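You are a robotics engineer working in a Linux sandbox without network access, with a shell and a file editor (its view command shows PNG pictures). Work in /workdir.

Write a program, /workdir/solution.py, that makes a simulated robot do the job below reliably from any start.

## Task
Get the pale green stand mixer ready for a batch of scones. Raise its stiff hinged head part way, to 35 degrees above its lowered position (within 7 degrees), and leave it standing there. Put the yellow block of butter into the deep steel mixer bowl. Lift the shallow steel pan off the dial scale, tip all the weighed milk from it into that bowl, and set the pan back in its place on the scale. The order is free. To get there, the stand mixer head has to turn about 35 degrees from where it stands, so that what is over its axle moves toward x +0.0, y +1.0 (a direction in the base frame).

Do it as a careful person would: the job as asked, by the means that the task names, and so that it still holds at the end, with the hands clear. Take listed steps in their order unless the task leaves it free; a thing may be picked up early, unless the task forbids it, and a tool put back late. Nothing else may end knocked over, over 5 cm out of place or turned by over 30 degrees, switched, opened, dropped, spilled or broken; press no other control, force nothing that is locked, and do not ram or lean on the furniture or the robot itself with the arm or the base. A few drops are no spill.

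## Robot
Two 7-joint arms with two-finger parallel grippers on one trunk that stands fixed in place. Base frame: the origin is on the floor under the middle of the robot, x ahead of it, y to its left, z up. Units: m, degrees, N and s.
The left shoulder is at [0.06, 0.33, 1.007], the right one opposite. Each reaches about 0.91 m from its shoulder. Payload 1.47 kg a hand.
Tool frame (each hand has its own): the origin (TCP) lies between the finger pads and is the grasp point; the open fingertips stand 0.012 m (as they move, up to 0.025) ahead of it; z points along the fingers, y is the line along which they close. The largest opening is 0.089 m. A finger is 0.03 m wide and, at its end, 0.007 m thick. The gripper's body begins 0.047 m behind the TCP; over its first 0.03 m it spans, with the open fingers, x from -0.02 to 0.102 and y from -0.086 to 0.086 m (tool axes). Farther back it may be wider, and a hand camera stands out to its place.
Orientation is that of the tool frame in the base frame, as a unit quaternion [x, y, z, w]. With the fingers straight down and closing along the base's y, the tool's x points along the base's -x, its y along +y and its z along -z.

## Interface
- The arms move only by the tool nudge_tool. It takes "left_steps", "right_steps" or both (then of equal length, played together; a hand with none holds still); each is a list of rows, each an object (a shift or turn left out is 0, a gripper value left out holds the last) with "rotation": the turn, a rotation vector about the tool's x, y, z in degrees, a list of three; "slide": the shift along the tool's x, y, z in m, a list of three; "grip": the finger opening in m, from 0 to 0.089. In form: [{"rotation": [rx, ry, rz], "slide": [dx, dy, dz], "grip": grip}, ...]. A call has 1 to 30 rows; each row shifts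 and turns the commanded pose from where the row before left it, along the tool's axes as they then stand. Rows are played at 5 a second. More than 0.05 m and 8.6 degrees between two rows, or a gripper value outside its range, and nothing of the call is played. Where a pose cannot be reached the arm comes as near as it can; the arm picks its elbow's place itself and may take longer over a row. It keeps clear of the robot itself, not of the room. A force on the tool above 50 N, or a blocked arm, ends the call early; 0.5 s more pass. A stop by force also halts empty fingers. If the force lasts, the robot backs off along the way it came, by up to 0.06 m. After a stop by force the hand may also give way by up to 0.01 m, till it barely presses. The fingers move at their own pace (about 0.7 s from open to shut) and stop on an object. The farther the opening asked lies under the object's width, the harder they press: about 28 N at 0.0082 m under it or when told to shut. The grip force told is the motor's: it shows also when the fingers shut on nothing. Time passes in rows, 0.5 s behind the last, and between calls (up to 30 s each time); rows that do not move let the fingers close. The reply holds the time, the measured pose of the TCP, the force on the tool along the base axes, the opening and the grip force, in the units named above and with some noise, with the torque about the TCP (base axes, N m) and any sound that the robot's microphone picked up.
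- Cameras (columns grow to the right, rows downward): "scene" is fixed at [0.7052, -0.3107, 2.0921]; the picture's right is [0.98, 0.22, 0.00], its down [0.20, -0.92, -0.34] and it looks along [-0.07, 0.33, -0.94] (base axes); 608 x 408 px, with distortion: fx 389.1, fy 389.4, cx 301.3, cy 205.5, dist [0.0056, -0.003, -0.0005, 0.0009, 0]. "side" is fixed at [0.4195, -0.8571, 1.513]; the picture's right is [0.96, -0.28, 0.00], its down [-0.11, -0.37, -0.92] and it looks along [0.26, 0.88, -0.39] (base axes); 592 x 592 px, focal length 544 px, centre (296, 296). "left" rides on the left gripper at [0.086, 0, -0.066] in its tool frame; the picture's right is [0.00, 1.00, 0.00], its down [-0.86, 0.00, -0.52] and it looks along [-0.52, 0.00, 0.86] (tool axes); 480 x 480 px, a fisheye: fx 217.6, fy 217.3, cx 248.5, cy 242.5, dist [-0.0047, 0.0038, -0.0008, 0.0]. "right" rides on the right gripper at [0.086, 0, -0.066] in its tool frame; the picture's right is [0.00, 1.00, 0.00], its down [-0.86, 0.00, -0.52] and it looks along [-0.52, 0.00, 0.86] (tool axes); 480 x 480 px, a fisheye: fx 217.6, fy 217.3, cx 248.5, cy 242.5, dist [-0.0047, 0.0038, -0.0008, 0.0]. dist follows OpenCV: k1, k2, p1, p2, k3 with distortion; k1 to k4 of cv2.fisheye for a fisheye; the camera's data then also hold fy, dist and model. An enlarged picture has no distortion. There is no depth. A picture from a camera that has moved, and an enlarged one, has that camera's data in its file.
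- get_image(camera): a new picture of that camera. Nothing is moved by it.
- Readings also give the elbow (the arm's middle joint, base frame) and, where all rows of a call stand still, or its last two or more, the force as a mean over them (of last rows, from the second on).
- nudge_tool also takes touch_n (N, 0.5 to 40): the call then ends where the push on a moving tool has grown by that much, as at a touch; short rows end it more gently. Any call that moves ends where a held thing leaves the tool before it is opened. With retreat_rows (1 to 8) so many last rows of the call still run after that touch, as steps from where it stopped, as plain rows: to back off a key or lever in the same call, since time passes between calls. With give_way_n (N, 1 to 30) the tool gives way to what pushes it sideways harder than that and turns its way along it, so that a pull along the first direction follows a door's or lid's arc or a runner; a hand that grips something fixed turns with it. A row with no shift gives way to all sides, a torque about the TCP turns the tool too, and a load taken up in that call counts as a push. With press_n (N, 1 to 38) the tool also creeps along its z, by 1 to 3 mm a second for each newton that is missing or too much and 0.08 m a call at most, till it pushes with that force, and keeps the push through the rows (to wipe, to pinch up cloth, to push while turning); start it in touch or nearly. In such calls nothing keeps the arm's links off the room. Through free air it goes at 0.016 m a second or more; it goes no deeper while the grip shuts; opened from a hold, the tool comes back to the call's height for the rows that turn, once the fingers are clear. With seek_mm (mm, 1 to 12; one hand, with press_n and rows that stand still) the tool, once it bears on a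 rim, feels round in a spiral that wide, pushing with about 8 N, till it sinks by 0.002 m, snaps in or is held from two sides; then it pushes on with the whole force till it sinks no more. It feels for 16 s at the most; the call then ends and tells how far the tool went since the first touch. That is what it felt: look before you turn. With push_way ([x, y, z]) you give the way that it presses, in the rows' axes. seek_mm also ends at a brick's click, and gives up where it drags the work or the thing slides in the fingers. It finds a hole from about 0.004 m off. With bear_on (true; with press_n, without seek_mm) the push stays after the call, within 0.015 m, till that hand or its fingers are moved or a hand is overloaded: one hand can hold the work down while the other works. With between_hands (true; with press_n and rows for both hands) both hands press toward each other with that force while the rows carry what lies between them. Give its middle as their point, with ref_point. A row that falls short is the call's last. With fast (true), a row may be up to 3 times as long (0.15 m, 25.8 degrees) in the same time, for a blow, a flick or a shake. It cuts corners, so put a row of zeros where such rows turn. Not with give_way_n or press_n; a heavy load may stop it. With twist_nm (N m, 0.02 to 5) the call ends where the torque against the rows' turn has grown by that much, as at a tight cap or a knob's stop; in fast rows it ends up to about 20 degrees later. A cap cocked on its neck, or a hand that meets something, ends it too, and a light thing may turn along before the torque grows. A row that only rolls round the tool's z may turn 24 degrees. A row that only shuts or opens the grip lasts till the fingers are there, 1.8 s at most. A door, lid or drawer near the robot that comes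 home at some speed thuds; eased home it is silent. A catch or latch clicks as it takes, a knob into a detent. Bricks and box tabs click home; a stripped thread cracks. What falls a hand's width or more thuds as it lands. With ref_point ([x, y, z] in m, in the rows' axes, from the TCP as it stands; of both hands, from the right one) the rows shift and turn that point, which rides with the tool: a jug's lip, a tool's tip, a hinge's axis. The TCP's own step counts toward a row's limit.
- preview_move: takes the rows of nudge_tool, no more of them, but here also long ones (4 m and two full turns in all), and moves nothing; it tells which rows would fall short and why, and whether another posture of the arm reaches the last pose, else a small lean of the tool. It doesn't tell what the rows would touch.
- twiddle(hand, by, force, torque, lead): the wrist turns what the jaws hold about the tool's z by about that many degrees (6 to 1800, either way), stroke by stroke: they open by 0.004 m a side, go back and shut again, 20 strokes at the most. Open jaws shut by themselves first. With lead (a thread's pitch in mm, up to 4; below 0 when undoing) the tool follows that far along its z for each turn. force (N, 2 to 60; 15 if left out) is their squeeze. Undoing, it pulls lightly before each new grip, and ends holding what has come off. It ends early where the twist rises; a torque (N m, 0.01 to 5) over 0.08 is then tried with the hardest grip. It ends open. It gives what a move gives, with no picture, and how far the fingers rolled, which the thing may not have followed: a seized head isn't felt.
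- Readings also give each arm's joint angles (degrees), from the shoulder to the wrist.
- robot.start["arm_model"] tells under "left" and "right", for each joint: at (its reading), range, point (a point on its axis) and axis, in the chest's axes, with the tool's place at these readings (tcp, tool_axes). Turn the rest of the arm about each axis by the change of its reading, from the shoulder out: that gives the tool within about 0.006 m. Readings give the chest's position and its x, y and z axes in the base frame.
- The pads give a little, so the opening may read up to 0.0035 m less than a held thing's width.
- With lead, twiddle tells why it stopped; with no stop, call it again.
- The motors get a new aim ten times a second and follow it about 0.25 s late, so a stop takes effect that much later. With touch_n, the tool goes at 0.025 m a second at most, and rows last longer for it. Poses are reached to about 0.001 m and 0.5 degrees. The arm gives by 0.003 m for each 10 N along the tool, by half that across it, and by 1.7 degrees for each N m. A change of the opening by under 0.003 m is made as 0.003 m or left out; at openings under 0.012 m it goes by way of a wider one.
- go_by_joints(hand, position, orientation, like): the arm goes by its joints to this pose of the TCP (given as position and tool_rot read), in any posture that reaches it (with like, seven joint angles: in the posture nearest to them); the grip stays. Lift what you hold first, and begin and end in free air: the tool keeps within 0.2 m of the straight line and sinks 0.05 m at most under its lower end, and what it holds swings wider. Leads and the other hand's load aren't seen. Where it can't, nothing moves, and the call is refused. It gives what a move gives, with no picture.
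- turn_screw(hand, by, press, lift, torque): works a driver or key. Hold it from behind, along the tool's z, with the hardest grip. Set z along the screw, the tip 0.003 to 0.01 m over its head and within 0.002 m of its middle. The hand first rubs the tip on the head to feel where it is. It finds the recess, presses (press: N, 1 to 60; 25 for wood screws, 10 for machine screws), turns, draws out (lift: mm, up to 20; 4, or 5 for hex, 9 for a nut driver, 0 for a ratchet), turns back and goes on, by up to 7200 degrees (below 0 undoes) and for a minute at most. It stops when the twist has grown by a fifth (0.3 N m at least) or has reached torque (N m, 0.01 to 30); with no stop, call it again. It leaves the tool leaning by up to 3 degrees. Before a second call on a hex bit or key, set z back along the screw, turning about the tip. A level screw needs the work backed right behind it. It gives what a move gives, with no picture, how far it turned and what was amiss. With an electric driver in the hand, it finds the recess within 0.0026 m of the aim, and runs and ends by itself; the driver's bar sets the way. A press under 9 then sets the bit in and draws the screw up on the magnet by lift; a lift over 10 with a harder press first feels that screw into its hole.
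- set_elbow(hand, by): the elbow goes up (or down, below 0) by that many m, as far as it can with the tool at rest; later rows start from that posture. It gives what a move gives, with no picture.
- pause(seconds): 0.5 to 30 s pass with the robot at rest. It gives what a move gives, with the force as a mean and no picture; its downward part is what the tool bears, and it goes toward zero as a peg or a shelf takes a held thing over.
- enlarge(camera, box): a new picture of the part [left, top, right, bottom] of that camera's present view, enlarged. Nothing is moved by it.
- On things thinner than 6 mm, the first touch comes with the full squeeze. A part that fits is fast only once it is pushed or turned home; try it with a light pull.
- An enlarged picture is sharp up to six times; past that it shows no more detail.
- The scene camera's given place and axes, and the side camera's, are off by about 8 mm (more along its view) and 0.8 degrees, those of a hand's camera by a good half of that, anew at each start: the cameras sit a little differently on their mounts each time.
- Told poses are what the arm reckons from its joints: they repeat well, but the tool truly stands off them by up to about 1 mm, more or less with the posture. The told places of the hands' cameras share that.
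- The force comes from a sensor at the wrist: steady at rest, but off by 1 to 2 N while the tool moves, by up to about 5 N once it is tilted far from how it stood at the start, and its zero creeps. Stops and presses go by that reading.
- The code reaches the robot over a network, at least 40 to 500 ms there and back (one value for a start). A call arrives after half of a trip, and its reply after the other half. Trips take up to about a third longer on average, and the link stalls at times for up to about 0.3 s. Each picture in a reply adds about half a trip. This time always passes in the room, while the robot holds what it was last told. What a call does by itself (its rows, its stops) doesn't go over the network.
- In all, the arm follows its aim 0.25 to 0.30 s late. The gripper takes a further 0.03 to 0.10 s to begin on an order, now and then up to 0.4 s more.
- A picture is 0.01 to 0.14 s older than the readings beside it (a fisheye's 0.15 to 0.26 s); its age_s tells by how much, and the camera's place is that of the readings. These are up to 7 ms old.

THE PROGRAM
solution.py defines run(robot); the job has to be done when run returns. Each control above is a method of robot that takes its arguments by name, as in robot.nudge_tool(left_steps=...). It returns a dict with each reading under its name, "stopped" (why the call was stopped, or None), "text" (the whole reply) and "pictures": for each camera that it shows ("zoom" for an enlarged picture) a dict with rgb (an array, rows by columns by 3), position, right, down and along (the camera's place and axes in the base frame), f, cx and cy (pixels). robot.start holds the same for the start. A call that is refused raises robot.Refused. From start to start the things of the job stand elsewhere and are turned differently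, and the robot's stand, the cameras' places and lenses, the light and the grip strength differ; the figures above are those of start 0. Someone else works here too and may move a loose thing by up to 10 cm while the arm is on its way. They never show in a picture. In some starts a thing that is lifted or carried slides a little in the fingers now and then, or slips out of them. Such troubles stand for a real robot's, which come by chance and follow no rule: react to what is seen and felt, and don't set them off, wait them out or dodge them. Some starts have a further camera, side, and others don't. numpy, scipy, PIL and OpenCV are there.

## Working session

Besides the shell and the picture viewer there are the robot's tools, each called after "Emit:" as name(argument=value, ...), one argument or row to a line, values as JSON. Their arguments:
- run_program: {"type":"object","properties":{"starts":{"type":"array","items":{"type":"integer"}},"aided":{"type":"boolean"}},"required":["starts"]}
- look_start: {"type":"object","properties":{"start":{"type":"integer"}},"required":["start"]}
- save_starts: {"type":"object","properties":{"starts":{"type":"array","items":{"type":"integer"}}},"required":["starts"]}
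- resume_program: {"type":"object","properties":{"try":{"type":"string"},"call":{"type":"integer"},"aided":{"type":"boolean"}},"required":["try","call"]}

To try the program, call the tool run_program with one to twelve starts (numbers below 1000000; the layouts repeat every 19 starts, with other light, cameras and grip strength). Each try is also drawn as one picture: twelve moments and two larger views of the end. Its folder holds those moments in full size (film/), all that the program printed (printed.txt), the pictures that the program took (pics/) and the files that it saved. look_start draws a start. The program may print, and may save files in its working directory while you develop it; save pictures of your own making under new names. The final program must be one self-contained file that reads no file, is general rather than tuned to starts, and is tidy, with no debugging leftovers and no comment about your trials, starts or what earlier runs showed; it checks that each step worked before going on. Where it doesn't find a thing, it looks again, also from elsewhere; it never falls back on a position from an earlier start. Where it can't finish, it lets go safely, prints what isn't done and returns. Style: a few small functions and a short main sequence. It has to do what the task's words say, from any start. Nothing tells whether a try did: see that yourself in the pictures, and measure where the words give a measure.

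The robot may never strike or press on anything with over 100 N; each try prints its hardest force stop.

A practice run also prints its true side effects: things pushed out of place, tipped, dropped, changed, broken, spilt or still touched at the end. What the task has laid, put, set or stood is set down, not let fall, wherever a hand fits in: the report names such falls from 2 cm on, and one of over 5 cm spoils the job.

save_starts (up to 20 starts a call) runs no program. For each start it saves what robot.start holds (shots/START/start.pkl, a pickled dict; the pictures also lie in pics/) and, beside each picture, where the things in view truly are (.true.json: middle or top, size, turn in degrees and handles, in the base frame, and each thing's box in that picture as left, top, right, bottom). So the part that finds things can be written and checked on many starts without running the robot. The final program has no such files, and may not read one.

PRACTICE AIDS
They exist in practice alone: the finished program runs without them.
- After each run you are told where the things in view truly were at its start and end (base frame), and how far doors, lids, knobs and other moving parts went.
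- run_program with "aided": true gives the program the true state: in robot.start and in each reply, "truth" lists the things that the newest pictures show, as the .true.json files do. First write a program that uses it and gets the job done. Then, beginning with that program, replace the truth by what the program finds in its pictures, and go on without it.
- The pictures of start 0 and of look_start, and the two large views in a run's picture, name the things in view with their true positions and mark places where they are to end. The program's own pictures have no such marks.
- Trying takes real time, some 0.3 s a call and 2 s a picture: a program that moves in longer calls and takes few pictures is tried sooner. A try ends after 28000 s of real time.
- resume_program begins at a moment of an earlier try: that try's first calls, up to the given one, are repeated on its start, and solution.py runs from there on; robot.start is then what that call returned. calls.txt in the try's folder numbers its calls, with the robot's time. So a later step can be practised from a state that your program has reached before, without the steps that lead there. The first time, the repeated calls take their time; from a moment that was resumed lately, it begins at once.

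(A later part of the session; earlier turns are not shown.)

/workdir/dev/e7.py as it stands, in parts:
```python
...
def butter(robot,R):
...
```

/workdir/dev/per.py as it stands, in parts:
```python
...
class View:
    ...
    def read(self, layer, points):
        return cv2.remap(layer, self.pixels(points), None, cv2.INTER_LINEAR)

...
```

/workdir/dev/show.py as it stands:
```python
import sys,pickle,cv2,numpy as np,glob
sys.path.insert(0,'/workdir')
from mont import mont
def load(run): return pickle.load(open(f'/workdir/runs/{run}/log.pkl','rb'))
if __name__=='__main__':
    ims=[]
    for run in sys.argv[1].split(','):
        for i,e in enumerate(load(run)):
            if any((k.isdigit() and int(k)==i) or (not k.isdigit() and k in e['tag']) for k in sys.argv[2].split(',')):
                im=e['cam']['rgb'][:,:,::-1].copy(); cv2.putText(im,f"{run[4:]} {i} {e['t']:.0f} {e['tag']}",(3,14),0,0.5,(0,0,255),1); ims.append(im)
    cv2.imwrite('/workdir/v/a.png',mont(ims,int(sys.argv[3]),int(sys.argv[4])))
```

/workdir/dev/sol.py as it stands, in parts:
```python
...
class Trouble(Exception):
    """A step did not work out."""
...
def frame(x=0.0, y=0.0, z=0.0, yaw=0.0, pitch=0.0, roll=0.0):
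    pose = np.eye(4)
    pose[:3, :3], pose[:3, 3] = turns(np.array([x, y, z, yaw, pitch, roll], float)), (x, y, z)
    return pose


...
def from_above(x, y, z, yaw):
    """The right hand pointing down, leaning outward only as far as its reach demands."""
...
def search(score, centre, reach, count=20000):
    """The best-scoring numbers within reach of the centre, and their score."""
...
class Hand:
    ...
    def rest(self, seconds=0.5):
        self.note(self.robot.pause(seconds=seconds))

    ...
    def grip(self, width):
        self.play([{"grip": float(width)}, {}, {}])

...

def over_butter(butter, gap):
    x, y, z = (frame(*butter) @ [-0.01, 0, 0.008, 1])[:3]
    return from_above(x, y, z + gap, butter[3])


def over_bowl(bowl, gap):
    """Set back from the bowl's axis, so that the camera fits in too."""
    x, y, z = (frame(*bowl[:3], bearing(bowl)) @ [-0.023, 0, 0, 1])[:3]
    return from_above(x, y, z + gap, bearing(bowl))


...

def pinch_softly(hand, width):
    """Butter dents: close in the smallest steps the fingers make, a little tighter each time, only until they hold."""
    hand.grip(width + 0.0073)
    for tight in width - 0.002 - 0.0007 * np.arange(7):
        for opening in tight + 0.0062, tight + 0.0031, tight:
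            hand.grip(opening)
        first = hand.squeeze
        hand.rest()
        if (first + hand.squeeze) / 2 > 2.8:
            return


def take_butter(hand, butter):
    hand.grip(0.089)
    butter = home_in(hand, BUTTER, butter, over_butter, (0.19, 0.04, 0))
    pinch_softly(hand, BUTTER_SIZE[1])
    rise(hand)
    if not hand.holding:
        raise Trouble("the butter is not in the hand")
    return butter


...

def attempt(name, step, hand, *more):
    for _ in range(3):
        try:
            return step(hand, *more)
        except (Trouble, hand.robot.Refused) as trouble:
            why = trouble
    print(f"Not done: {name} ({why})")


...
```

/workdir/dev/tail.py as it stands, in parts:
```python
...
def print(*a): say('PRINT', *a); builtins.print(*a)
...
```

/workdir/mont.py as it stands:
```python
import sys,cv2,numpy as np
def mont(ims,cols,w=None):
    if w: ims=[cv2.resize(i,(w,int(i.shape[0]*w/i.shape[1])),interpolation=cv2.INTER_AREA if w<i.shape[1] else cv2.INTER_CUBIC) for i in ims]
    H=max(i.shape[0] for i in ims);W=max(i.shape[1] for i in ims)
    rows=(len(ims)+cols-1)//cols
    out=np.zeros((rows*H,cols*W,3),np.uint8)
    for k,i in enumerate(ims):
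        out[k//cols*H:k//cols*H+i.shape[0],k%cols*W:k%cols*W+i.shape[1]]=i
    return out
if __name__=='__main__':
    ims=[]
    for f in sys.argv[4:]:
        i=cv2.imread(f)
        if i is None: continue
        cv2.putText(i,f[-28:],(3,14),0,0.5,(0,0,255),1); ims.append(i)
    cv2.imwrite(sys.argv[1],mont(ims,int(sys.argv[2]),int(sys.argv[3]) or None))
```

```bash
cd /workdir; python3 - <<'E'
s=open('dev/sol.py').read()
old=s[s.index('def pinch_softly'):s.index('def take_butter')]
new='''def pinch_softly(hand, width):
    """Butter dents: close in the smallest steps that the fingers make, the last one from a light touch."""
    for _ in range(5):
        for opening in width - 0.004 + 0.0031 * np.arange(4, -1, -1):
            hand.grip(opening)
        first = hand.squeeze
        hand.rest()
        if (first + hand.squeeze) / 2 > 2.7:
            return
        width = hand.width + hand.squeeze / 1600  # butter gives about 1 mm for 1.6 N
    raise Trouble("the fingers do not find the butter")


'''
s=s.replace(old,new)
old=s[s.index('def over_butter'):s.index('def over_bowl')]
new='''def over_butter(butter, gap):
    """A hand that has to lean stays higher, to keep its lower finger off the counter."""
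    x, y, z = (frame(*butter) @ [-0.01, 0, 0.009, 1])[:3]
    pose = from_above(x, y, z + gap, butter[3])
    return frame(z=0.035 * np.hypot(*pose[:2, 2])) @ pose


'''
s=s.replace(old,new)
s=s.replace('''def attempt(name, step, hand, *more):
    for _ in range(3):''','''def attempt(name, step, hand, *more):
    for _ in range(4):''')
open('dev/sol.py','w').write(s)
E
cat dev/sol.py dev/tail.py > solution.py; cat > dev/rep.sh <<'E'
#!/bin/bash
# brief report of dev runs
for d in runs/$1_start*; do echo "== $d"; grep -E "PRINT|\*\*|SHORT|TROUBLE|Traceback|sound|head angle" $d/out.txt | cut -c1-${2:-170}; done
for d in runs/$1_start*; do echo -n "$d: "; grep -E "  pinch_softly" $d/out.txt | sed -E 's/.* 3 (0\.0[0-9]{2,3}).* w ([0-9.]+) ([0-9.]+) q[^]]*\] *(stopped)?.*/\1>\2,\3\4/' | awk -F'>' '$1<0.0542' | tr '\n' ' '; echo; done
python3 - $1 <<'P'
import sys,glob,re,collections
for d in sorted(glob.glob(f'runs/{sys.argv[1]}_start*')):
    m=collections.OrderedDict()
    for l in open(d+'/out.txt'):
        g=re.search(r'SEE (\S+) (mixer head|\w+) \[.*err \[(.*)\] score (\S+)',l)
        if g:
            k=('L' if g[1].startswith('locate') else 'h')+g[2][:3]; e=[float(x) for x in g[3].split()]
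            a=m.setdefault(k,[9,0]); a[0]=min(a[0],float(g[4])); a[1]=max(a[1],(e[0]**2+e[1]**2)**.5)
    print(d[9:],' '.join('%s %.2f/%.0f'%(k,*v) for k,v in m.items()))
P
E
```

```text
(no output)
```

Emit:
run_program(
  starts=[34,4,15,28,29,31,32,35],
  aided=true,
)

```text
start 34: the program ran to its end; ended at 204 s after 107 calls; force stops 0; side effects: none; picture: runs/018_start34/film.png
truly, at the start (base frame, m): stand mixer head middle [0.544, 0.28, 1.186], turned to -0.0 degrees (shut 0.0, open 50.0); butter middle [0.516, -0.324, 0.918], turned -132.0 degrees; mixer bowl middle [0.537, -0.08, 0.975], turned -41.0 degrees; scale pan middle [0.872, -0.088, 1.147], turned -180.0 degrees; stand mixer speed dial middle [0.617, 0.355, 1.189], turned to 0.0 degrees (shut 0.0, open 120.0); stand mixer beater middle [0.545, 0.2, 1.032], turned to 0.0 degrees (shut 0.0, open 180.0); stand mixer middle [0.545, 0.27, 1.013], turned 0.0 degrees
truly, at the end (base frame, m): stand mixer head middle [0.543, 0.332, 1.247], turned to 34.2 degrees (shut 0.0, open 50.0); butter middle [0.513, -0.072, 0.937], turned -150.0 degrees; mixer bowl middle [0.537, -0.08, 0.975], turned -41.0 degrees; scale pan middle [0.868, -0.091, 1.147], turned 180.0 degrees; stand mixer beater middle [0.544, 0.179, 1.165], turned to 0.0 degrees (shut 0.0, open 180.0); stand mixer speed dial middle [0.616, 0.395, 1.208], turned to 0.0 degrees (shut 0.0, open 120.0); stand mixer middle [0.545, 0.27, 1.013], turned 0.0 degrees
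truly, parts that move: stand mixer head turns from 0 (shut) to 50 (open) degrees: -0 at the start, -0 to 34.2 on the way, 34.2 at the end; stand mixer speed dial turns from 0 (shut) to 120 (open) degrees: 0 at the start, 0 to 0 on the way, 0 at the end; stand mixer beater turns from 0 (shut) to 180 (open) degrees: 0 at the start, 0 to 0 on the way, 0 at the end; dial scale needle turns from -60 (shut) to 380 (open) degrees: 9 at the start, -15.9 to 9 on the way, 0 at the end; dial scale cradle slides from -2 (shut) to 16 (open) mm: 0.4 at the start, -0.7 to 0.4 on the way, 0 at the end; first aid box door turns from 0 (shut) to 110 (open) degrees: 0 at the start, 0 to 0 on the way, 0 at the end

start 4: the program ran to its end; ended at 229 s after 101 calls; force stops 0; side effects: none; picture: runs/018_start4/film.png
truly, at the start (base frame, m): stand mixer head middle [0.544, 0.33, 1.186], turned to -0.0 degrees (shut 0.0, open 50.0); butter middle [0.722, -0.304, 0.918], turned 39.0 degrees; mixer bowl middle [0.519, -0.027, 0.975], turned -44.0 degrees; scale pan middle [0.872, -0.038, 1.147], turned -180.0 degrees; stand mixer speed dial middle [0.617, 0.405, 1.189], turned to 0.0 degrees (shut 0.0, open 120.0); stand mixer beater middle [0.545, 0.25, 1.032], turned to 0.0 degrees (shut 0.0, open 180.0); stand mixer middle [0.545, 0.32, 1.013], turned 0.0 degrees
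truly, at the end (base frame, m): stand mixer head middle [0.543, 0.383, 1.247], turned to 34.5 degrees (shut 0.0, open 50.0); butter middle [0.496, -0.02, 0.938], turned 36.0 degrees; mixer bowl middle [0.519, -0.027, 0.975], turned -44.0 degrees; scale pan middle [0.869, -0.039, 1.147], turned 178.0 degrees; stand mixer beater middle [0.544, 0.229, 1.166], turned to 0.0 degrees (shut 0.0, open 180.0); stand mixer speed dial middle [0.616, 0.445, 1.208], turned to 0.0 degrees (shut 0.0, open 120.0); stand mixer middle [0.545, 0.32, 1.013], turned 0.0 degrees
truly, parts that move: stand mixer head turns from 0 (shut) to 50 (open) degrees: -0 at the start, -0 to 34.5 on the way, 34.5 at the end; stand mixer speed dial turns from 0 (shut) to 120 (open) degrees: 0 at the start, 0 to 0 on the way, 0 at the end; stand mixer beater turns from 0 (shut) to 180 (open) degrees: 0 at the start, 0 to 0 on the way, 0 at the end; dial scale needle turns from -60 (shut) to 380 (open) degrees: 9 at the start, -15.9 to 9 on the way, 0 at the end; dial scale cradle slides from -2 (shut) to 16 (open) mm: 0.4 at the start, -0.7 to 0.4 on the way, 0 at the end; first aid box door turns from 0 (shut) to 110 (open) degrees: 0 at the start, 0 to 0 on the way, 0 at the end

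start 15: the program ran to its end; ended at 229 s after 113 calls; force stops 0; side effects: none; picture: runs/018_start15/film.png
truly, at the start (base frame, m): stand mixer head middle [0.544, 0.28, 1.186], turned to -0.0 degrees (shut 0.0, open 50.0); butter middle [0.516, -0.324, 0.918], turned -132.0 degrees; mixer bowl middle [0.537, -0.08, 0.975], turned -41.0 degrees; scale pan middle [0.872, -0.088, 1.147], turned -180.0 degrees; stand mixer speed dial middle [0.617, 0.355, 1.189], turned to 0.0 degrees (shut 0.0, open 120.0); stand mixer beater middle [0.545, 0.2, 1.032], turned to 0.0 degrees (shut 0.0, open 180.0); stand mixer middle [0.545, 0.27, 1.013], turned 0.0 degrees
truly, at the end (base frame, m): stand mixer head middle [0.543, 0.333, 1.247], turned to 34.5 degrees (shut 0.0, open 50.0); butter middle [0.512, -0.073, 0.937], turned -150.0 degrees; mixer bowl middle [0.537, -0.08, 0.975], turned -41.0 degrees; scale pan middle [0.87, -0.087, 1.147], turned 180.0 degrees; stand mixer beater middle [0.544, 0.179, 1.166], turned to 0.0 degrees (shut 0.0, open 180.0); stand mixer speed dial middle [0.616, 0.395, 1.208], turned to 0.0 degrees (shut 0.0, open 120.0); stand mixer middle [0.545, 0.27, 1.013], turned 0.0 degrees
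truly, parts that move: stand mixer head turns from 0 (shut) to 50 (open) degrees: -0 at the start, -0 to 34.5 on the way, 34.5 at the end; stand mixer speed dial turns from 0 (shut) to 120 (open) degrees: 0 at the start, 0 to 0 on the way, 0 at the end; stand mixer beater turns from 0 (shut) to 180 (open) degrees: 0 at the start, 0 to 0 on the way, 0 at the end; dial scale needle turns from -60 (shut) to 380 (open) degrees: 9 at the start, -16 to 9 on the way, 0 at the end; dial scale cradle slides from -2 (shut) to 16 (open) mm: 0.4 at the start, -0.7 to 0.4 on the way, 0 at the end; first aid box door turns from 0 (shut) to 110 (open) degrees: 0 at the start, 0 to 0 on the way, 0 at the end

start 28: the program ran to its end; ended at 230 s after 134 calls; force stops 0; side effects: none; picture: runs/018_start28/film.png
truly, at the start (base frame, m): stand mixer head middle [0.544, 0.33, 1.186], turned to -0.0 degrees (shut 0.0, open 50.0); butter middle [0.571, -0.317, 0.918], turned 83.0 degrees; mixer bowl middle [0.539, -0.064, 0.975], turned -46.0 degrees; scale pan middle [0.872, -0.038, 1.147], turned -180.0 degrees; stand mixer speed dial middle [0.617, 0.405, 1.189], turned to 0.0 degrees (shut 0.0, open 120.0); stand mixer beater middle [0.545, 0.25, 1.032], turned to 0.0 degrees (shut 0.0, open 180.0); stand mixer middle [0.545, 0.32, 1.013], turned 0.0 degrees
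truly, at the end (base frame, m): stand mixer head middle [0.544, 0.33, 1.186], turned to -0.0 degrees (shut 0.0, open 50.0); butter middle [0.517, -0.057, 0.937], turned 31.0 degrees; mixer bowl middle [0.539, -0.064, 0.975], turned -46.0 degrees; scale pan middle [0.871, -0.039, 1.147], turned 179.0 degrees; stand mixer speed dial middle [0.617, 0.405, 1.189], turned to 0.0 degrees (shut 0.0, open 120.0); stand mixer beater middle [0.545, 0.25, 1.032], turned to 0.0 degrees (shut 0.0, open 180.0); stand mixer middle [0.545, 0.32, 1.013], turned 0.0 degrees
truly, parts that move: stand mixer head turns from 0 (shut) to 50 (open) degrees: -0 at the start, -0 to -0 on the way, -0 at the end; stand mixer speed dial turns from 0 (shut) to 120 (open) degrees: 0 at the start, 0 to 0 on the way, 0 at the end; stand mixer beater turns from 0 (shut) to 180 (open) degrees: 0 at the start, 0 to 0 on the way, 0 at the end; dial scale cradle slides from -2 (shut) to 16 (open) mm: 0.4 at the start, -0.7 to 0.4 on the way, 0 at the end; first aid box door turns from 0 (shut) to 110 (open) degrees: 0 at the start, 0 to 0 on the way, 0 at the end; dial scale needle turns from -60 (shut) to 380 (open) degrees: 9 at the start, -15.9 to 9 on the way, 0 at the end
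Not done: raising the mixer head (the mixer head is nowhere to be seen)

start 29: the program ran to its end; ended at 208 s after 107 calls; force stops 0; side effects: none; picture: runs/018_start29/film.png
truly, at the start (base frame, m): stand mixer head middle [0.544, 0.33, 1.186], turned to -0.0 degrees (shut 0.0, open 50.0); butter middle [0.58, -0.283, 0.918], turned -138.0 degrees; mixer bowl middle [0.517, -0.044, 0.975], turned 168.0 degrees; scale pan middle [0.872, -0.038, 1.147], turned -180.0 degrees; stand mixer speed dial middle [0.617, 0.405, 1.189], turned to 0.0 degrees (shut 0.0, open 120.0); stand mixer beater middle [0.545, 0.25, 1.032], turned to 0.0 degrees (shut 0.0, open 180.0); stand mixer middle [0.545, 0.32, 1.013], turned 0.0 degrees
truly, at the end (base frame, m): stand mixer head middle [0.543, 0.383, 1.247], turned to 34.2 degrees (shut 0.0, open 50.0); butter middle [0.525, -0.054, 0.937], turned -149.0 degrees; mixer bowl middle [0.517, -0.044, 0.975], turned 168.0 degrees; scale pan middle [0.869, -0.038, 1.147], turned -180.0 degrees; stand mixer beater middle [0.544, 0.229, 1.165], turned to 0.0 degrees (shut 0.0, open 180.0); stand mixer speed dial middle [0.616, 0.445, 1.208], turned to 0.0 degrees (shut 0.0, open 120.0); stand mixer middle [0.545, 0.32, 1.013], turned 0.0 degrees
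truly, parts that move: stand mixer head turns from 0 (shut) to 50 (open) degrees: -0 at the start, -0 to 34.2 on the way, 34.2 at the end; stand mixer speed dial turns from 0 (shut) to 120 (open) degrees: 0 at the start, 0 to 0 on the way, 0 at the end; stand mixer beater turns from 0 (shut) to 180 (open) degrees: 0 at the start, 0 to 0 on the way, 0 at the end; dial scale needle turns from -60 (shut) to 380 (open) degrees: 9 at the start, -16 to 9 on the way, 0 at the end; dial scale cradle slides from -2 (shut) to 16 (open) mm: 0.4 at the start, -0.7 to 0.4 on the way, 0 at the end; first aid box door turns from 0 (shut) to 110 (open) degrees: 0 at the start, 0 to 0 on the way, 0 at the end

start 31: the program ran to its end; ended at 224 s after 104 calls; force stops 0; side effects: none; picture: runs/018_start31/film.png
truly, at the start (base frame, m): stand mixer head middle [0.544, 0.28, 1.186], turned to -0.0 degrees (shut 0.0, open 50.0); butter middle [0.559, -0.328, 0.918], turned 72.0 degrees; mixer bowl middle [0.535, -0.055, 0.975], turned -176.0 degrees; scale pan middle [0.872, -0.088, 1.147], turned -180.0 degrees; stand mixer speed dial middle [0.617, 0.355, 1.189], turned to 0.0 degrees (shut 0.0, open 120.0); stand mixer beater middle [0.545, 0.2, 1.032], turned to 0.0 degrees (shut 0.0, open 180.0); stand mixer middle [0.545, 0.27, 1.013], turned 0.0 degrees
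truly, at the end (base frame, m): stand mixer head middle [0.543, 0.334, 1.248], turned to 34.9 degrees (shut 0.0, open 50.0); butter middle [0.543, -0.059, 0.937], turned 27.0 degrees; mixer bowl middle [0.535, -0.055, 0.975], turned -176.0 degrees; scale pan middle [0.871, -0.087, 1.147], turned 177.0 degrees; stand mixer beater middle [0.544, 0.179, 1.167], turned to 0.0 degrees (shut 0.0, open 180.0); stand mixer speed dial middle [0.616, 0.396, 1.208], turned to 0.0 degrees (shut 0.0, open 120.0); stand mixer middle [0.545, 0.27, 1.013], turned 0.0 degrees
truly, parts that move: stand mixer head turns from 0 (shut) to 50 (open) degrees: -0 at the start, -0 to 34.9 on the way, 34.9 at the end; stand mixer speed dial turns from 0 (shut) to 120 (open) degrees: 0 at the start, 0 to 0 on the way, 0 at the end; stand mixer beater turns from 0 (shut) to 180 (open) degrees: 0 at the start, 0 to 0 on the way, 0 at the end; dial scale needle turns from -60 (shut) to 380 (open) degrees: 9 at the start, -16 to 9 on the way, 0 at the end; dial scale cradle slides from -2 (shut) to 16 (open) mm: 0.4 at the start, -0.7 to 0.4 on the way, 0 at the end; first aid box door turns from 0 (shut) to 110 (open) degrees: 0 at the start, 0 to 0 on the way, 0 at the end

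start 32: the program ran to its end; ended at 215 s after 104 calls; force stops 0; side effects: spilled 68 ml or g; something was spilt; picture: runs/018_start32/film.png
truly, at the start (base frame, m): stand mixer head middle [0.544, 0.33, 1.186], turned to -0.0 degrees (shut 0.0, open 50.0); butter middle [0.454, -0.29, 0.918], turned -150.0 degrees; mixer bowl middle [0.553, -0.081, 0.975], turned -102.0 degrees; scale pan middle [0.872, -0.038, 1.147], turned -180.0 degrees; stand mixer speed dial middle [0.617, 0.405, 1.189], turned to 0.0 degrees (shut 0.0, open 120.0); stand mixer beater middle [0.545, 0.25, 1.032], turned to 0.0 degrees (shut 0.0, open 180.0); stand mixer middle [0.545, 0.32, 1.013], turned 0.0 degrees
truly, at the end (base frame, m): stand mixer head middle [0.543, 0.382, 1.247], turned to 34.2 degrees (shut 0.0, open 50.0); butter middle [0.548, -0.07, 0.937], turned -152.0 degrees; mixer bowl middle [0.553, -0.081, 0.975], turned -102.0 degrees; scale pan middle [0.884, -0.044, 1.148], turned 172.0 degrees; stand mixer beater middle [0.544, 0.229, 1.165], turned to 0.0 degrees (shut 0.0, open 180.0); stand mixer speed dial middle [0.616, 0.445, 1.208], turned to 0.0 degrees (shut 0.0, open 120.0); stand mixer middle [0.545, 0.32, 1.013], turned 0.0 degrees
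truly, parts that move: stand mixer head turns from 0 (shut) to 50 (open) degrees: -0 at the start, -0 to 34.2 on the way, 34.2 at the end; stand mixer speed dial turns from 0 (shut) to 120 (open) degrees: 0 at the start, 0 to 0 on the way, 0 at the end; stand mixer beater turns from 0 (shut) to 180 (open) degrees: 0 at the start, 0 to 0 on the way, 0 at the end; dial scale needle turns from -60 (shut) to 380 (open) degrees: 9 at the start, -15.9 to 9 on the way, 0 at the end; dial scale cradle slides from -2 (shut) to 16 (open) mm: 0.4 at the start, -0.7 to 0.4 on the way, 0 at the end; first aid box door turns from 0 (shut) to 110 (open) degrees: 0 at the start, 0 to 0 on the way, 0 at the end

start 35: the program ran to its end; ended at 216 s after 107 calls; force stops 0; side effects: none; picture: runs/018_start35/film.png
truly, at the start (base frame, m): stand mixer head middle [0.544, 0.33, 1.186], turned to -0.0 degrees (shut 0.0, open 50.0); butter middle [0.467, -0.291, 0.918], turned -34.0 degrees; mixer bowl middle [0.536, -0.091, 0.975], turned 176.0 degrees; scale pan middle [0.872, -0.038, 1.147], turned -180.0 degrees; stand mixer speed dial middle [0.617, 0.405, 1.189], turned to 0.0 degrees (shut 0.0, open 120.0); stand mixer beater middle [0.545, 0.25, 1.032], turned to 0.0 degrees (shut 0.0, open 180.0); stand mixer middle [0.545, 0.32, 1.013], turned 0.0 degrees
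truly, at the end (base frame, m): stand mixer head middle [0.543, 0.383, 1.247], turned to 34.5 degrees (shut 0.0, open 50.0); butter middle [0.545, -0.096, 0.937], turned 25.0 degrees; mixer bowl middle [0.536, -0.091, 0.975], turned 176.0 degrees; scale pan middle [0.87, -0.039, 1.147], turned 180.0 degrees; stand mixer beater middle [0.544, 0.229, 1.166], turned to 0.0 degrees (shut 0.0, open 180.0); stand mixer speed dial middle [0.616, 0.445, 1.208], turned to 0.0 degrees (shut 0.0, open 120.0); stand mixer middle [0.545, 0.32, 1.013], turned 0.0 degrees
truly, parts that move: stand mixer head turns from 0 (shut) to 50 (open) degrees: -0 at the start, -0 to 34.5 on the way, 34.5 at the end; stand mixer speed dial turns from 0 (shut) to 120 (open) degrees: 0 at the start, 0 to 0 on the way, 0 at the end; stand mixer beater turns from 0 (shut) to 180 (open) degrees: 0 at the start, 0 to 0 on the way, 0 at the end; dial scale needle turns from -60 (shut) to 380 (open) degrees: 9 at the start, -15.9 to 9 on the way, 0 at the end; dial scale cradle slides from -2 (shut) to 16 (open) mm: 0.4 at the start, -0.7 to 0.4 on the way, 0 at the end; first aid box door turns from 0 (shut) to 110 (open) degrees: 0 at the start, 0 to 0 on the way, 0 at the end
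```

```bash
cd /workdir; dev/rep.sh 018 | cut -c1-190; grep SEE runs/018_start28/out.txt | head -8; python3 dev/show.py 018_start28 0,1,2,3,4,5 3 600
```

```text
== runs/018_start15
  34.6 SEE head angle 34.5 true 34.5
 114.8   ** butter in hand [0.009 0.001 0.009] -> [0.012 0.001 0.012] yaw -151.0 tilt 16 tcp [ 0.501 -0.079  0.951]
== runs/018_start28
  20.4 TROUBLE locate<raise_head the mixer head is nowhere to be seen
  39.7 TROUBLE locate<raise_head the mixer head is nowhere to be seen
  59.0 TROUBLE locate<raise_head the mixer head is nowhere to be seen
  78.4 TROUBLE locate<raise_head the mixer head is nowhere to be seen
  78.4 PRINT Not done: raising the mixer head (the mixer head is nowhere to be seen)
 111.1   ** butter in hand [0.009 0.    0.01 ] -> [0.009 0.    0.015] yaw 84.0 tilt 1 tcp [ 0.571 -0.327  1.149]
 128.0   ** butter in hand [0.009 0.    0.016] -> [0.011 0.    0.019] yaw 31.0 tilt 16 tcp [ 0.507 -0.062  0.957]
== runs/018_start29
  33.6 SEE head angle 34.5 true 34.2
 105.1   ** butter in hand [0.008 0.001 0.009] -> [ 0.011 -0.001  0.012] yaw -149.0 tilt 16 tcp [ 0.515 -0.06   0.954]
== runs/018_start31
  35.3 SEE head angle 34.75 true 34.9
== runs/018_start32
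  34.5 SEE head angle 34.25 true 34.2
  92.5   ** butter in hand [ 0.008 -0.001  0.01 ] -> [0.009 0.    0.015] yaw -152.0 tilt 2 tcp [ 0.545 -0.073  1.16 ]
 105.5   ** butter in hand [ 0.009 -0.001  0.015] -> [ 0.01  -0.     0.018] yaw -152.0 tilt 16 tcp [ 0.539 -0.075  0.959]
 161.8   ** scale pan in hand [-0.006  0.084  0.1  ] -> [-0.01   0.091  0.1  ] yaw 178.0 tilt 5 tcp [ 0.491 -0.242  1.325]
 176.4   ** scale pan in hand [-0.009  0.091  0.101] -> [-0.001  0.094  0.1  ] yaw 176.0 tilt 64 tcp [ 0.441 -0.143  1.265]
 192.7   ** scale pan in hand [-0.002  0.094  0.1  ] -> [0.001 0.093 0.11 ] yaw 178.0 tilt 2 tcp [ 0.756 -0.104  1.206]
== runs/018_start34
  36.0 SEE head angle 34.5 true 34.2
== runs/018_start35
  37.8 SEE head angle 34.75 true 34.5
== runs/018_start4
  36.8 SEE head angle 34.5 true 34.5
 115.1   ** butter in hand [ 0.009 -0.     0.013] -> [ 0.011 -0.001  0.016] yaw 35.0 tilt 15 tcp [ 0.486 -0.026  0.96 ]
runs/018_start15: 0.0541>0.0542,0.6 0.0510>0.0525,5.6 
runs/018_start28: 0.0541>0.0544,1.6 0.0510>0.0525,5.1 
runs/018_start29: 0.0541>0.0545,1.9 0.0510>0.0525,6.0 
runs/018_start31: 0.0541>0.0545,0.9 0.0510>0.0524,4.8 
runs/018_start32: 0.0541>0.0544,1.2 0.0510>0.0527,5.1 
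runs/018_start34: 0.0541>0.0545,1.4 0.0510>0.0524,5.4 
runs/018_start35: 0.0541>0.0543,1.3 0.0510>0.0525,4.6 
runs/018_start4: 0.0541>0.0544,1.1 0.0510>0.0525,5.7 
start15 Lmix 0.61/7 hhan 0.68/5 Lbow 0.58/19 Lbut 0.84/21 Lpan 0.68/19 hbut 0.46/4 hbow 0.50/7 hpan 0.42/6
start28 Lmix 0.13/809 Lbow 0.68/8 Lbut 0.83/13 Lpan 0.71/12 hbut 0.49/2 hbow 0.49/3 hpan 0.40/4
start29 Lmix 0.63/8 hhan 0.68/2 Lbow 0.58/20 Lbut 0.68/13 Lpan 0.57/12 hbut 0.53/5 hbow 0.50/4 hpan 0.48/5
start31 Lmix 0.77/11 hhan 0.68/6 Lbow 0.66/9 Lbut 0.72/14 Lpan 0.64/8 hbut 0.49/3 hbow 0.54/5 hpan 0.45/3
start32 Lmix 0.62/6 hhan 0.66/6 Lbow 0.52/10 Lbut 0.78/10 Lpan 0.64/13 hbut 0.58/3 hbow 0.52/4 hpan 0.42/4
start34 Lmix 0.70/14 hhan 0.65/7 Lbow 0.53/15 Lbut 0.67/19 Lpan 0.54/12 hbut 0.38/4 hbow 0.49/4 hpan 0.32/5
start35 Lmix 0.79/25 hhan 0.66/4 Lbow 0.65/15 Lbut 0.74/14 Lpan 0.63/13 hbut 0.50/4 hbow 0.51/5 hpan 0.49/5
start4 Lmix 0.81/14 hhan 0.65/2 Lbow 0.56/11 Lbut 0.81/9 Lpan 0.64/3 hbut 0.62/3 hbow 0.53/4 hpan 0.41/6
   0.0 SEE locate<raise_head mixer head [  0.547   0.398   1.187 -90.006   0.      0.   ] err [  3.4 244.   -1.   -0. ] score 0.49
   6.1 SEE locate<raise_head mixer head [  0.547   0.398   1.187 -89.915   0.      0.   ] err [  3.4 243.7  -1.    0.1] score 0.49
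   7.7 SEE locate<raise_head mixer head [   0.539   -0.358    1.187 -113.425    0.       0.   ] err [  -5.3 -511.5   -1.   -23.4] score 0.21
  13.2 SEE locate<raise_head mixer head [  0.548   0.397   1.187 -90.126   0.      0.   ] err [  4.1 243.4  -1.   -0.1] score 0.49
  14.7 SEE locate<raise_head mixer head [   0.448   -0.545    1.187 -111.252    0.       0.   ] err [ -96.  -698.6   -1.   -21.3] score 0.23
  18.8 SEE locate<raise_head mixer head [  0.547   0.397   1.187 -89.851   0.      0.   ] err [  3.4 243.4  -1.    0.1] score 0.49
  20.4 SEE locate<raise_head mixer head [  0.25   -0.585   1.187 -95.694   0.      0.   ] err [-294.  -739.    -1.    -5.7] score 0.14
  20.4 SEE locate<raise_head mixer head [  0.548   0.398   1.187 -90.101   0.      0.   ] err [  3.8 243.8  -1.   -0.1] score 0.49
```

View /workdir/v/a.png

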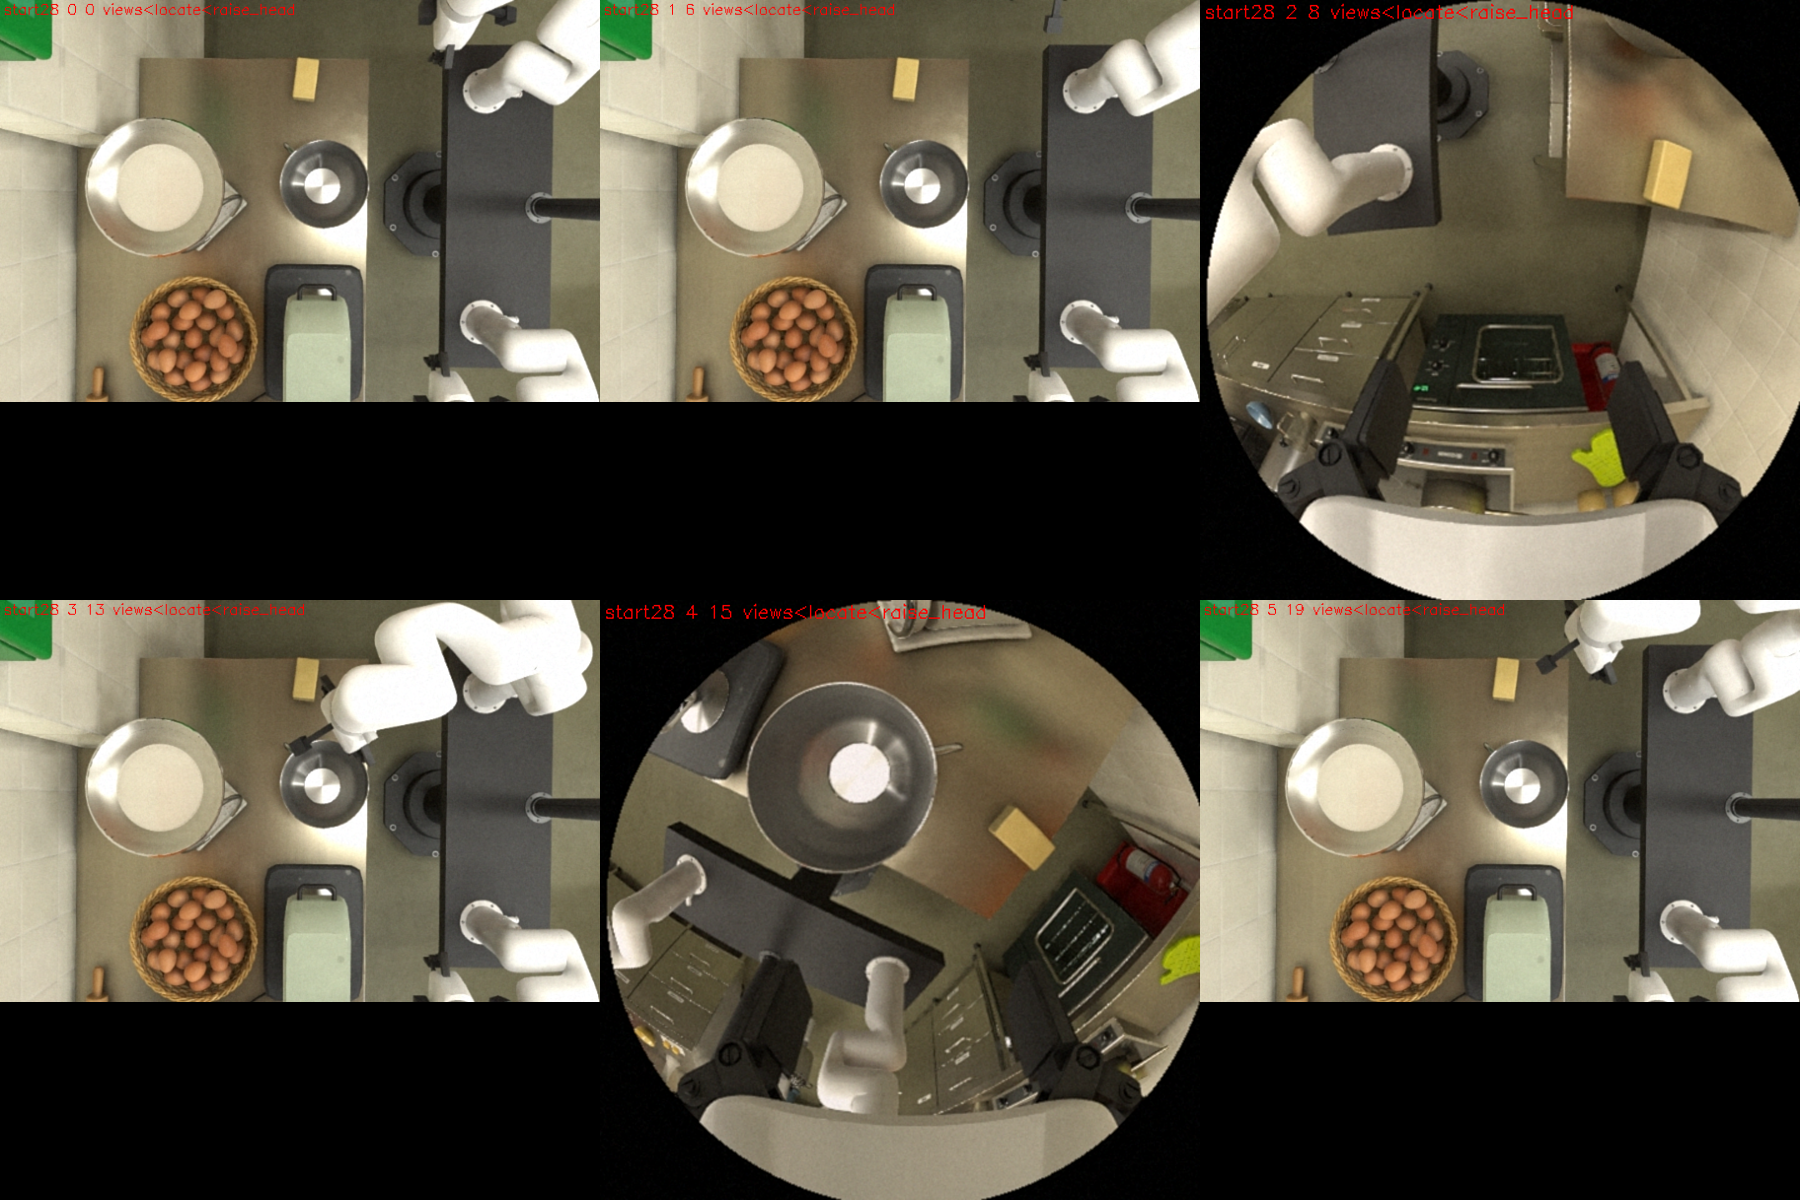

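```bash
cd /workdir; awk '$1>125' runs/018_start32/out.txt | sed -E 's/ q \[[^]]*\]//; s/(0\.[0-9]{4})[0-9]+/\1/' | cut -c1-170
```

```text
 125.4 SEE find<home_in<find_place pan [ 0.869 -0.041  1.171 29.676  0.     0.   ] err [-3.  -2.7  2.7  0. ] score 0.53
 127.8    home_in<find_place 6  at [0.6947, -0.1392, 1.3079] F [-0.6, -2.1, -0.4] w 0.0396 0.2   
 128.9 SEE find<home_in<find_place pan [ 0.869 -0.04   1.17  29.676  0.     0.   ] err [-3.3 -2.4  2.5  0. ] score 0.60
 134.1    home_in<find_place 3  at [0.7192, -0.1254, 1.2084] F [-0.6, -2.1, -0.9] w 0.0396 0.0   
 135.3 SEE find<home_in<find_place pan [ 0.872 -0.038  1.166 29.676  0.     0.   ] err [-0.4 -0.1 -2.   0. ] score 0.57
 135.3 SEE locate<pour_milk bowl [ 0.567 -0.063  1.05   0.     0.     0.   ] err [ 9.8 -0.2  0.   0. ] score 0.52
 138.1    home_in<take_pan<pour_milk 6  at [0.7219, -0.1237, 1.205] F [-0.9, -2.4, -0.6] w 0.0392 0.1   
 139.3 SEE find<home_in<take_pan<pour_milk pan [ 0.873 -0.037  1.166 29.676  0.     0.   ] err [ 0.9  0.5 -1.7  0. ] score 0.52
 142.9    home_in<take_pan<pour_milk 2  at [0.7583, -0.1022, 1.1611] F [-0.9, -2.1, -0.1] w 0.0396 0.1   
 144.0 SEE find<home_in<take_pan<pour_milk pan [ 0.872 -0.038  1.166 29.676  0.     0.   ] err [-0.1 -0.1 -2.4  0. ] score 0.48
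 145.9    take_pan<pour_milk 3 0.025 at [0.7583, -0.1022, 1.1609] F [-0.9, -2.3, -0.5] w 0.0256 0.1   
 147.4    take_pan<pour_milk 3 0.018 at [0.7583, -0.1022, 1.1609] F [-0.7, -2.2, -0.4] w 0.0176 0.1   
 148.9    take_pan<pour_milk 3 0.013 at [0.7583, -0.1022, 1.1609] F [-0.8, -2.1, -0.5] w 0.0137 0.1   
 150.8    take_pan<pour_milk 3 0.0 at [0.7582, -0.1018, 1.1606] F [-1.0, -1.4, -0.5] w 0.0072 27.7   
 153.8    take_pan<pour_milk 8  at [0.7583, -0.1024, 1.2014] F [-0.9, -2.2, -3.8] w 0.0072 27.9   
 156.2 FIT grip_on_pan [ 0.633  0.     0.005 -3.86  -0.584  0.389] score 0.52 2
 161.8   ** scale pan in hand [-0.006  0.084  0.1  ] -> [-0.01   0.091  0.1  ] yaw 178.0 tilt 5 tcp [ 0.491 -0.242  1.325]
 161.8    home_in<tip_pan<pour_milk 22  at [0.4913, -0.2422, 1.3247] F [-0.8, -2.1, -3.4] w 0.0043 26.5   
 163.0 SEE find<home_in<tip_pan<pour_milk bowl [ 0.557 -0.067  1.05   0.     0.     0.   ] err [ 0.1 -4.2  0.   0. ] score 0.57
 164.6 FIT grip_on_pan [ 2.446  0.    -4.49  -4.237 -5.446  1.738] score 0.54 5
 168.9    tip_pan<pour_milk 15  at [0.4293, -0.2719, 1.1465] F [-0.7, -1.6, -2.3] w 0.0043 26.7   
 176.4   ** scale pan in hand [-0.009  0.091  0.101] -> [-0.001  0.094  0.1  ] yaw 176.0 tilt 64 tcp [ 0.441 -0.143  1.265]
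 176.4    tip_pan<pour_milk 30  at [0.4412, -0.1426, 1.265] F [-0.7, -1.9, 0.2] w 0.0032 25.2   
 177.5 FIT grip_on_pan [ 2.983  0.    -4.43  -0.651 -6.335  5.348] score 0.43 64
 185.5    tip_pan<pour_milk 20  at [0.4292, -0.275, 1.1995] F [-1.1, -1.9, -2.1] w 0.0032 25.5   
 186.6 FIT grip_on_pan [ 1.881  0.    -3.691 -1.805 -6.159  5.538] score 0.45 1
 192.7   ** scale pan in hand [-0.002  0.094  0.1  ] -> [0.001 0.093 0.11 ] yaw 178.0 tilt 2 tcp [ 0.756 -0.104  1.206]
 192.7    hover<pour_milk 24  at [0.7558, -0.1041, 1.2063] F [-0.9, -2.0, -2.0] w 0.0032 25.9   
 195.0 FIT grip_on_pan [ 2.999  0.    -5.157  4.086 -4.919  6.821] score 0.36 2
 197.7    hover<leave_pan<return_pan 7  at [0.7553, -0.1034, 1.2064] F [-0.8, -2.0, -1.8] w 0.0032 25.7   
 201.4    leave_pan<return_pan 2  at [0.7541, -0.1029, 1.1718] F [-1.7, -2.1, 0.1] w 0.0029 25.4 stopped in row 2 (right hand): the force on the tool changed by as much a
 203.1    leave_pan<return_pan 3 0.04 at [0.7552, -0.1037, 1.1711] F [-0.9, -1.8, 0.6] w 0.04 0.1   
 205.6    leave_pan<return_pan 9  at [0.7183, -0.1141, 1.2172] F [-0.8, -1.8, 0.3] w 0.04 0.1   
 207.7    leave_pan<return_pan 7  at [0.7214, -0.1236, 1.2044] F [-1.0, -1.9, -0.1] w 0.04 0.0   
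 208.8 SEE find<return_pan pan [ 0.882 -0.045  1.168 29.676  0.     0.   ] err [-2.  -0.8 -0.9  0. ] score 0.42
 215.0     25  at [0.4212, -0.3022, 1.2002] F [-0.1, -0.3, 0.5] w 0.04 0.0   
```

```bash
cd /workdir; for s in 32 31 35 29; do echo $s; grep -E "tip_pan|take_pan<pour_milk 8|hover<pour|FIT grip" runs/018_start$s/out.txt | sed -E 's/ q \[[^]]*\]//; s/(0\.[0-9]{4})[0-9]+/\1/' | cut -c1-130; done; python3 dev/show.py 018_start32 grip_on_pan,tip_pan 3 600; ls runs/018_start32 runs/018_start32/film
```

```text
32
 153.8    take_pan<pour_milk 8  at [0.7583, -0.1024, 1.2014] F [-0.9, -2.2, -3.8] w 0.0072 27.9   
 156.2 FIT grip_on_pan [ 0.633  0.     0.005 -3.86  -0.584  0.389] score 0.52 2
 161.8    home_in<tip_pan<pour_milk 22  at [0.4913, -0.2422, 1.3247] F [-0.8, -2.1, -3.4] w 0.0043 26.5   
 163.0 SEE find<home_in<tip_pan<pour_milk bowl [ 0.557 -0.067  1.05   0.     0.     0.   ] err [ 0.1 -4.2  0.   0. ] score 0.57
 164.6 FIT grip_on_pan [ 2.446  0.    -4.49  -4.237 -5.446  1.738] score 0.54 5
 168.9    tip_pan<pour_milk 15  at [0.4293, -0.2719, 1.1465] F [-0.7, -1.6, -2.3] w 0.0043 26.7   
 176.4    tip_pan<pour_milk 30  at [0.4412, -0.1426, 1.265] F [-0.7, -1.9, 0.2] w 0.0032 25.2   
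 177.5 FIT grip_on_pan [ 2.983  0.    -4.43  -0.651 -6.335  5.348] score 0.43 64
 185.5    tip_pan<pour_milk 20  at [0.4292, -0.275, 1.1995] F [-1.1, -1.9, -2.1] w 0.0032 25.5   
 186.6 FIT grip_on_pan [ 1.881  0.    -3.691 -1.805 -6.159  5.538] score 0.45 1
 192.7    hover<pour_milk 24  at [0.7558, -0.1041, 1.2063] F [-0.9, -2.0, -2.0] w 0.0032 25.9   
 195.0 FIT grip_on_pan [ 2.999  0.    -5.157  4.086 -4.919  6.821] score 0.36 2
31
 160.7    take_pan<pour_milk 8  at [0.7518, -0.1481, 1.205] F [-1.4, -1.0, -2.6] w 0.0064 27.8   
 163.2 FIT grip_on_pan [ 2.987  0.     2.321  0.784 -3.867 -0.975] score 0.47 4
 168.9    home_in<tip_pan<pour_milk 21  at [0.4669, -0.2308, 1.3226] F [-1.3, -1.2, -2.3] w 0.0056 27.4   
 170.1 SEE find<home_in<tip_pan<pour_milk bowl [ 0.558 -0.052  1.05   0.     0.     0.   ] err [4.6 1.3 0.  0. ] score 0.57
 171.9 FIT grip_on_pan [ 3.     0.    -2.236  0.184 -6.209 -0.553] score 0.57 2
 176.2    tip_pan<pour_milk 15  at [0.4306, -0.2593, 1.1445] F [-1.4, -1.0, -2.6] w 0.0056 27.5   
 183.0    tip_pan<pour_milk 30  at [0.4412, -0.1302, 1.2665] F [0.2, -1.2, -0.8] w 0.0056 27.8   
 184.2 FIT grip_on_pan [ 2.424  0.    -2.275 -0.12  -7.015 -0.254] score 0.42 67
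 192.6    tip_pan<pour_milk 20  at [0.4299, -0.2609, 1.1975] F [-1.6, -0.9, -1.7] w 0.0056 27.1   
 193.8 FIT grip_on_pan [ 2.679  0.    -3.475 -0.432 -6.744 -0.086] score 0.41 1
 199.9    hover<pour_milk 23  at [0.751, -0.1499, 1.2089] F [-1.3, -1.0, -1.3] w 0.0048 26.5   
 202.3 FIT grip_on_pan [ 3.     0.    -4.843 -2.187 -6.74   3.001] score 0.39 4
35
 157.9 FIT grip_on_pan [ 3.     0.    -0.879 -2.332 -1.032  0.986] score 0.54 1
 163.8    home_in<tip_pan<pour_milk 23  at [0.4667, -0.2615, 1.3252] F [0.1, -0.1, -3.1] w 0.0069 27.8   
 164.9 SEE find<home_in<tip_pan<pour_milk bowl [ 0.551 -0.089  1.05   0.     0.     0.   ] err [-3.6  2.8  0.   0. ] score 0.56
 166.6 FIT grip_on_pan [ 2.996  0.     0.252 -1.237 -0.801  1.347] score 0.50 0
 170.8    tip_pan<pour_milk 15  at [0.4227, -0.2961, 1.1424] F [0.0, 0.1, -3.0] w 0.0069 28.6   
 177.4    tip_pan<pour_milk 30  at [0.4337, -0.17, 1.2642] F [-0.1, 0.0, -2.3] w 0.0069 27.5   
 178.5 FIT grip_on_pan [ 2.429  0.     1.781 -2.238 -1.591  0.975] score 0.47 68
 186.4    tip_pan<pour_milk 20  at [0.4232, -0.2977, 1.193] F [-0.1, 0.1, -2.1] w 0.0069 27.6   
 187.5 FIT grip_on_pan [ 2.976  0.    -0.971 -2.817 -1.222  0.853] score 0.43 1
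 193.7    hover<pour_milk 25  at [0.7565, -0.1061, 1.2026] F [0.1, -0.1, -2.0] w 0.0069 27.5   
 196.0 FIT grip_on_pan [ 2.999  0.    -0.587 -1.863 -1.201  1.088] score 0.46 1
29
 148.8 FIT grip_on_pan [ 2.982  0.    -2.    -3.002 -2.11   2.156] score 0.52 3
 154.2    home_in<tip_pan<pour_milk 22  at [0.4702, -0.2152, 1.3268] F [-0.1, -0.3, -2.9] w 0.006 27.4   
 155.3 SEE find<home_in<tip_pan<pour_milk bowl [ 0.539 -0.047  1.05   0.     0.     0.   ] err [3.5 0.8 0.  0. ] score 0.58
 157.5    home_in<tip_pan<pour_milk 6  at [0.4603, -0.2261, 1.327] F [-0.1, -0.3, -2.9] w 0.006 27.9   
 158.5 SEE find<home_in<tip_pan<pour_milk bowl [ 0.539 -0.048  1.05   0.     0.     0.   ] err [3.9 0.2 0.  0. ] score 0.57
 159.9 FIT grip_on_pan [ 2.805  0.    -0.558 -3.113 -2.041  2.529] score 0.58 0
 164.1    tip_pan<pour_milk 15  at [0.4103, -0.2546, 1.1432] F [-0.2, -0.3, -3.2] w 0.006 28.0   
 170.7    tip_pan<pour_milk 30  at [0.4213, -0.1269, 1.2653] F [0.6, 0.0, -1.3] w 0.006 27.3   
 171.8 FIT grip_on_pan [ 0.333  0.    -0.1   -2.534 -2.847  2.133] score 0.40 67
 179.5    tip_pan<pour_milk 20  at [0.4125, -0.2556, 1.1953] F [-0.2, -0.6, -1.8] w 0.006 27.3   
 180.6 FIT grip_on_pan [ 1.923  0.    -1.391 -2.912 -2.468  2.503] score 0.43 1
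 186.4    hover<pour_milk 24  at [0.7562, -0.1058, 1.2037] F [-0.3, -0.4, -1.6] w 0.006 27.3   
 188.6 FIT grip_on_pan [ 2.549  0.    -1.739 -3.07  -2.472  2.217] score 0.41 0
runs/018_start32:
calls.txt
film
film.png
log.pkl
out.txt
pics
printed.txt
solution.py

runs/018_start32/film:
00_0s.png
01_15s.png
02_35s.png
03_48s.png
04_62s.png
05_82s.png
06_94s.png
07_112s.png
08_134s.png
09_154s.png
10_187s.png
11_215s.png
```

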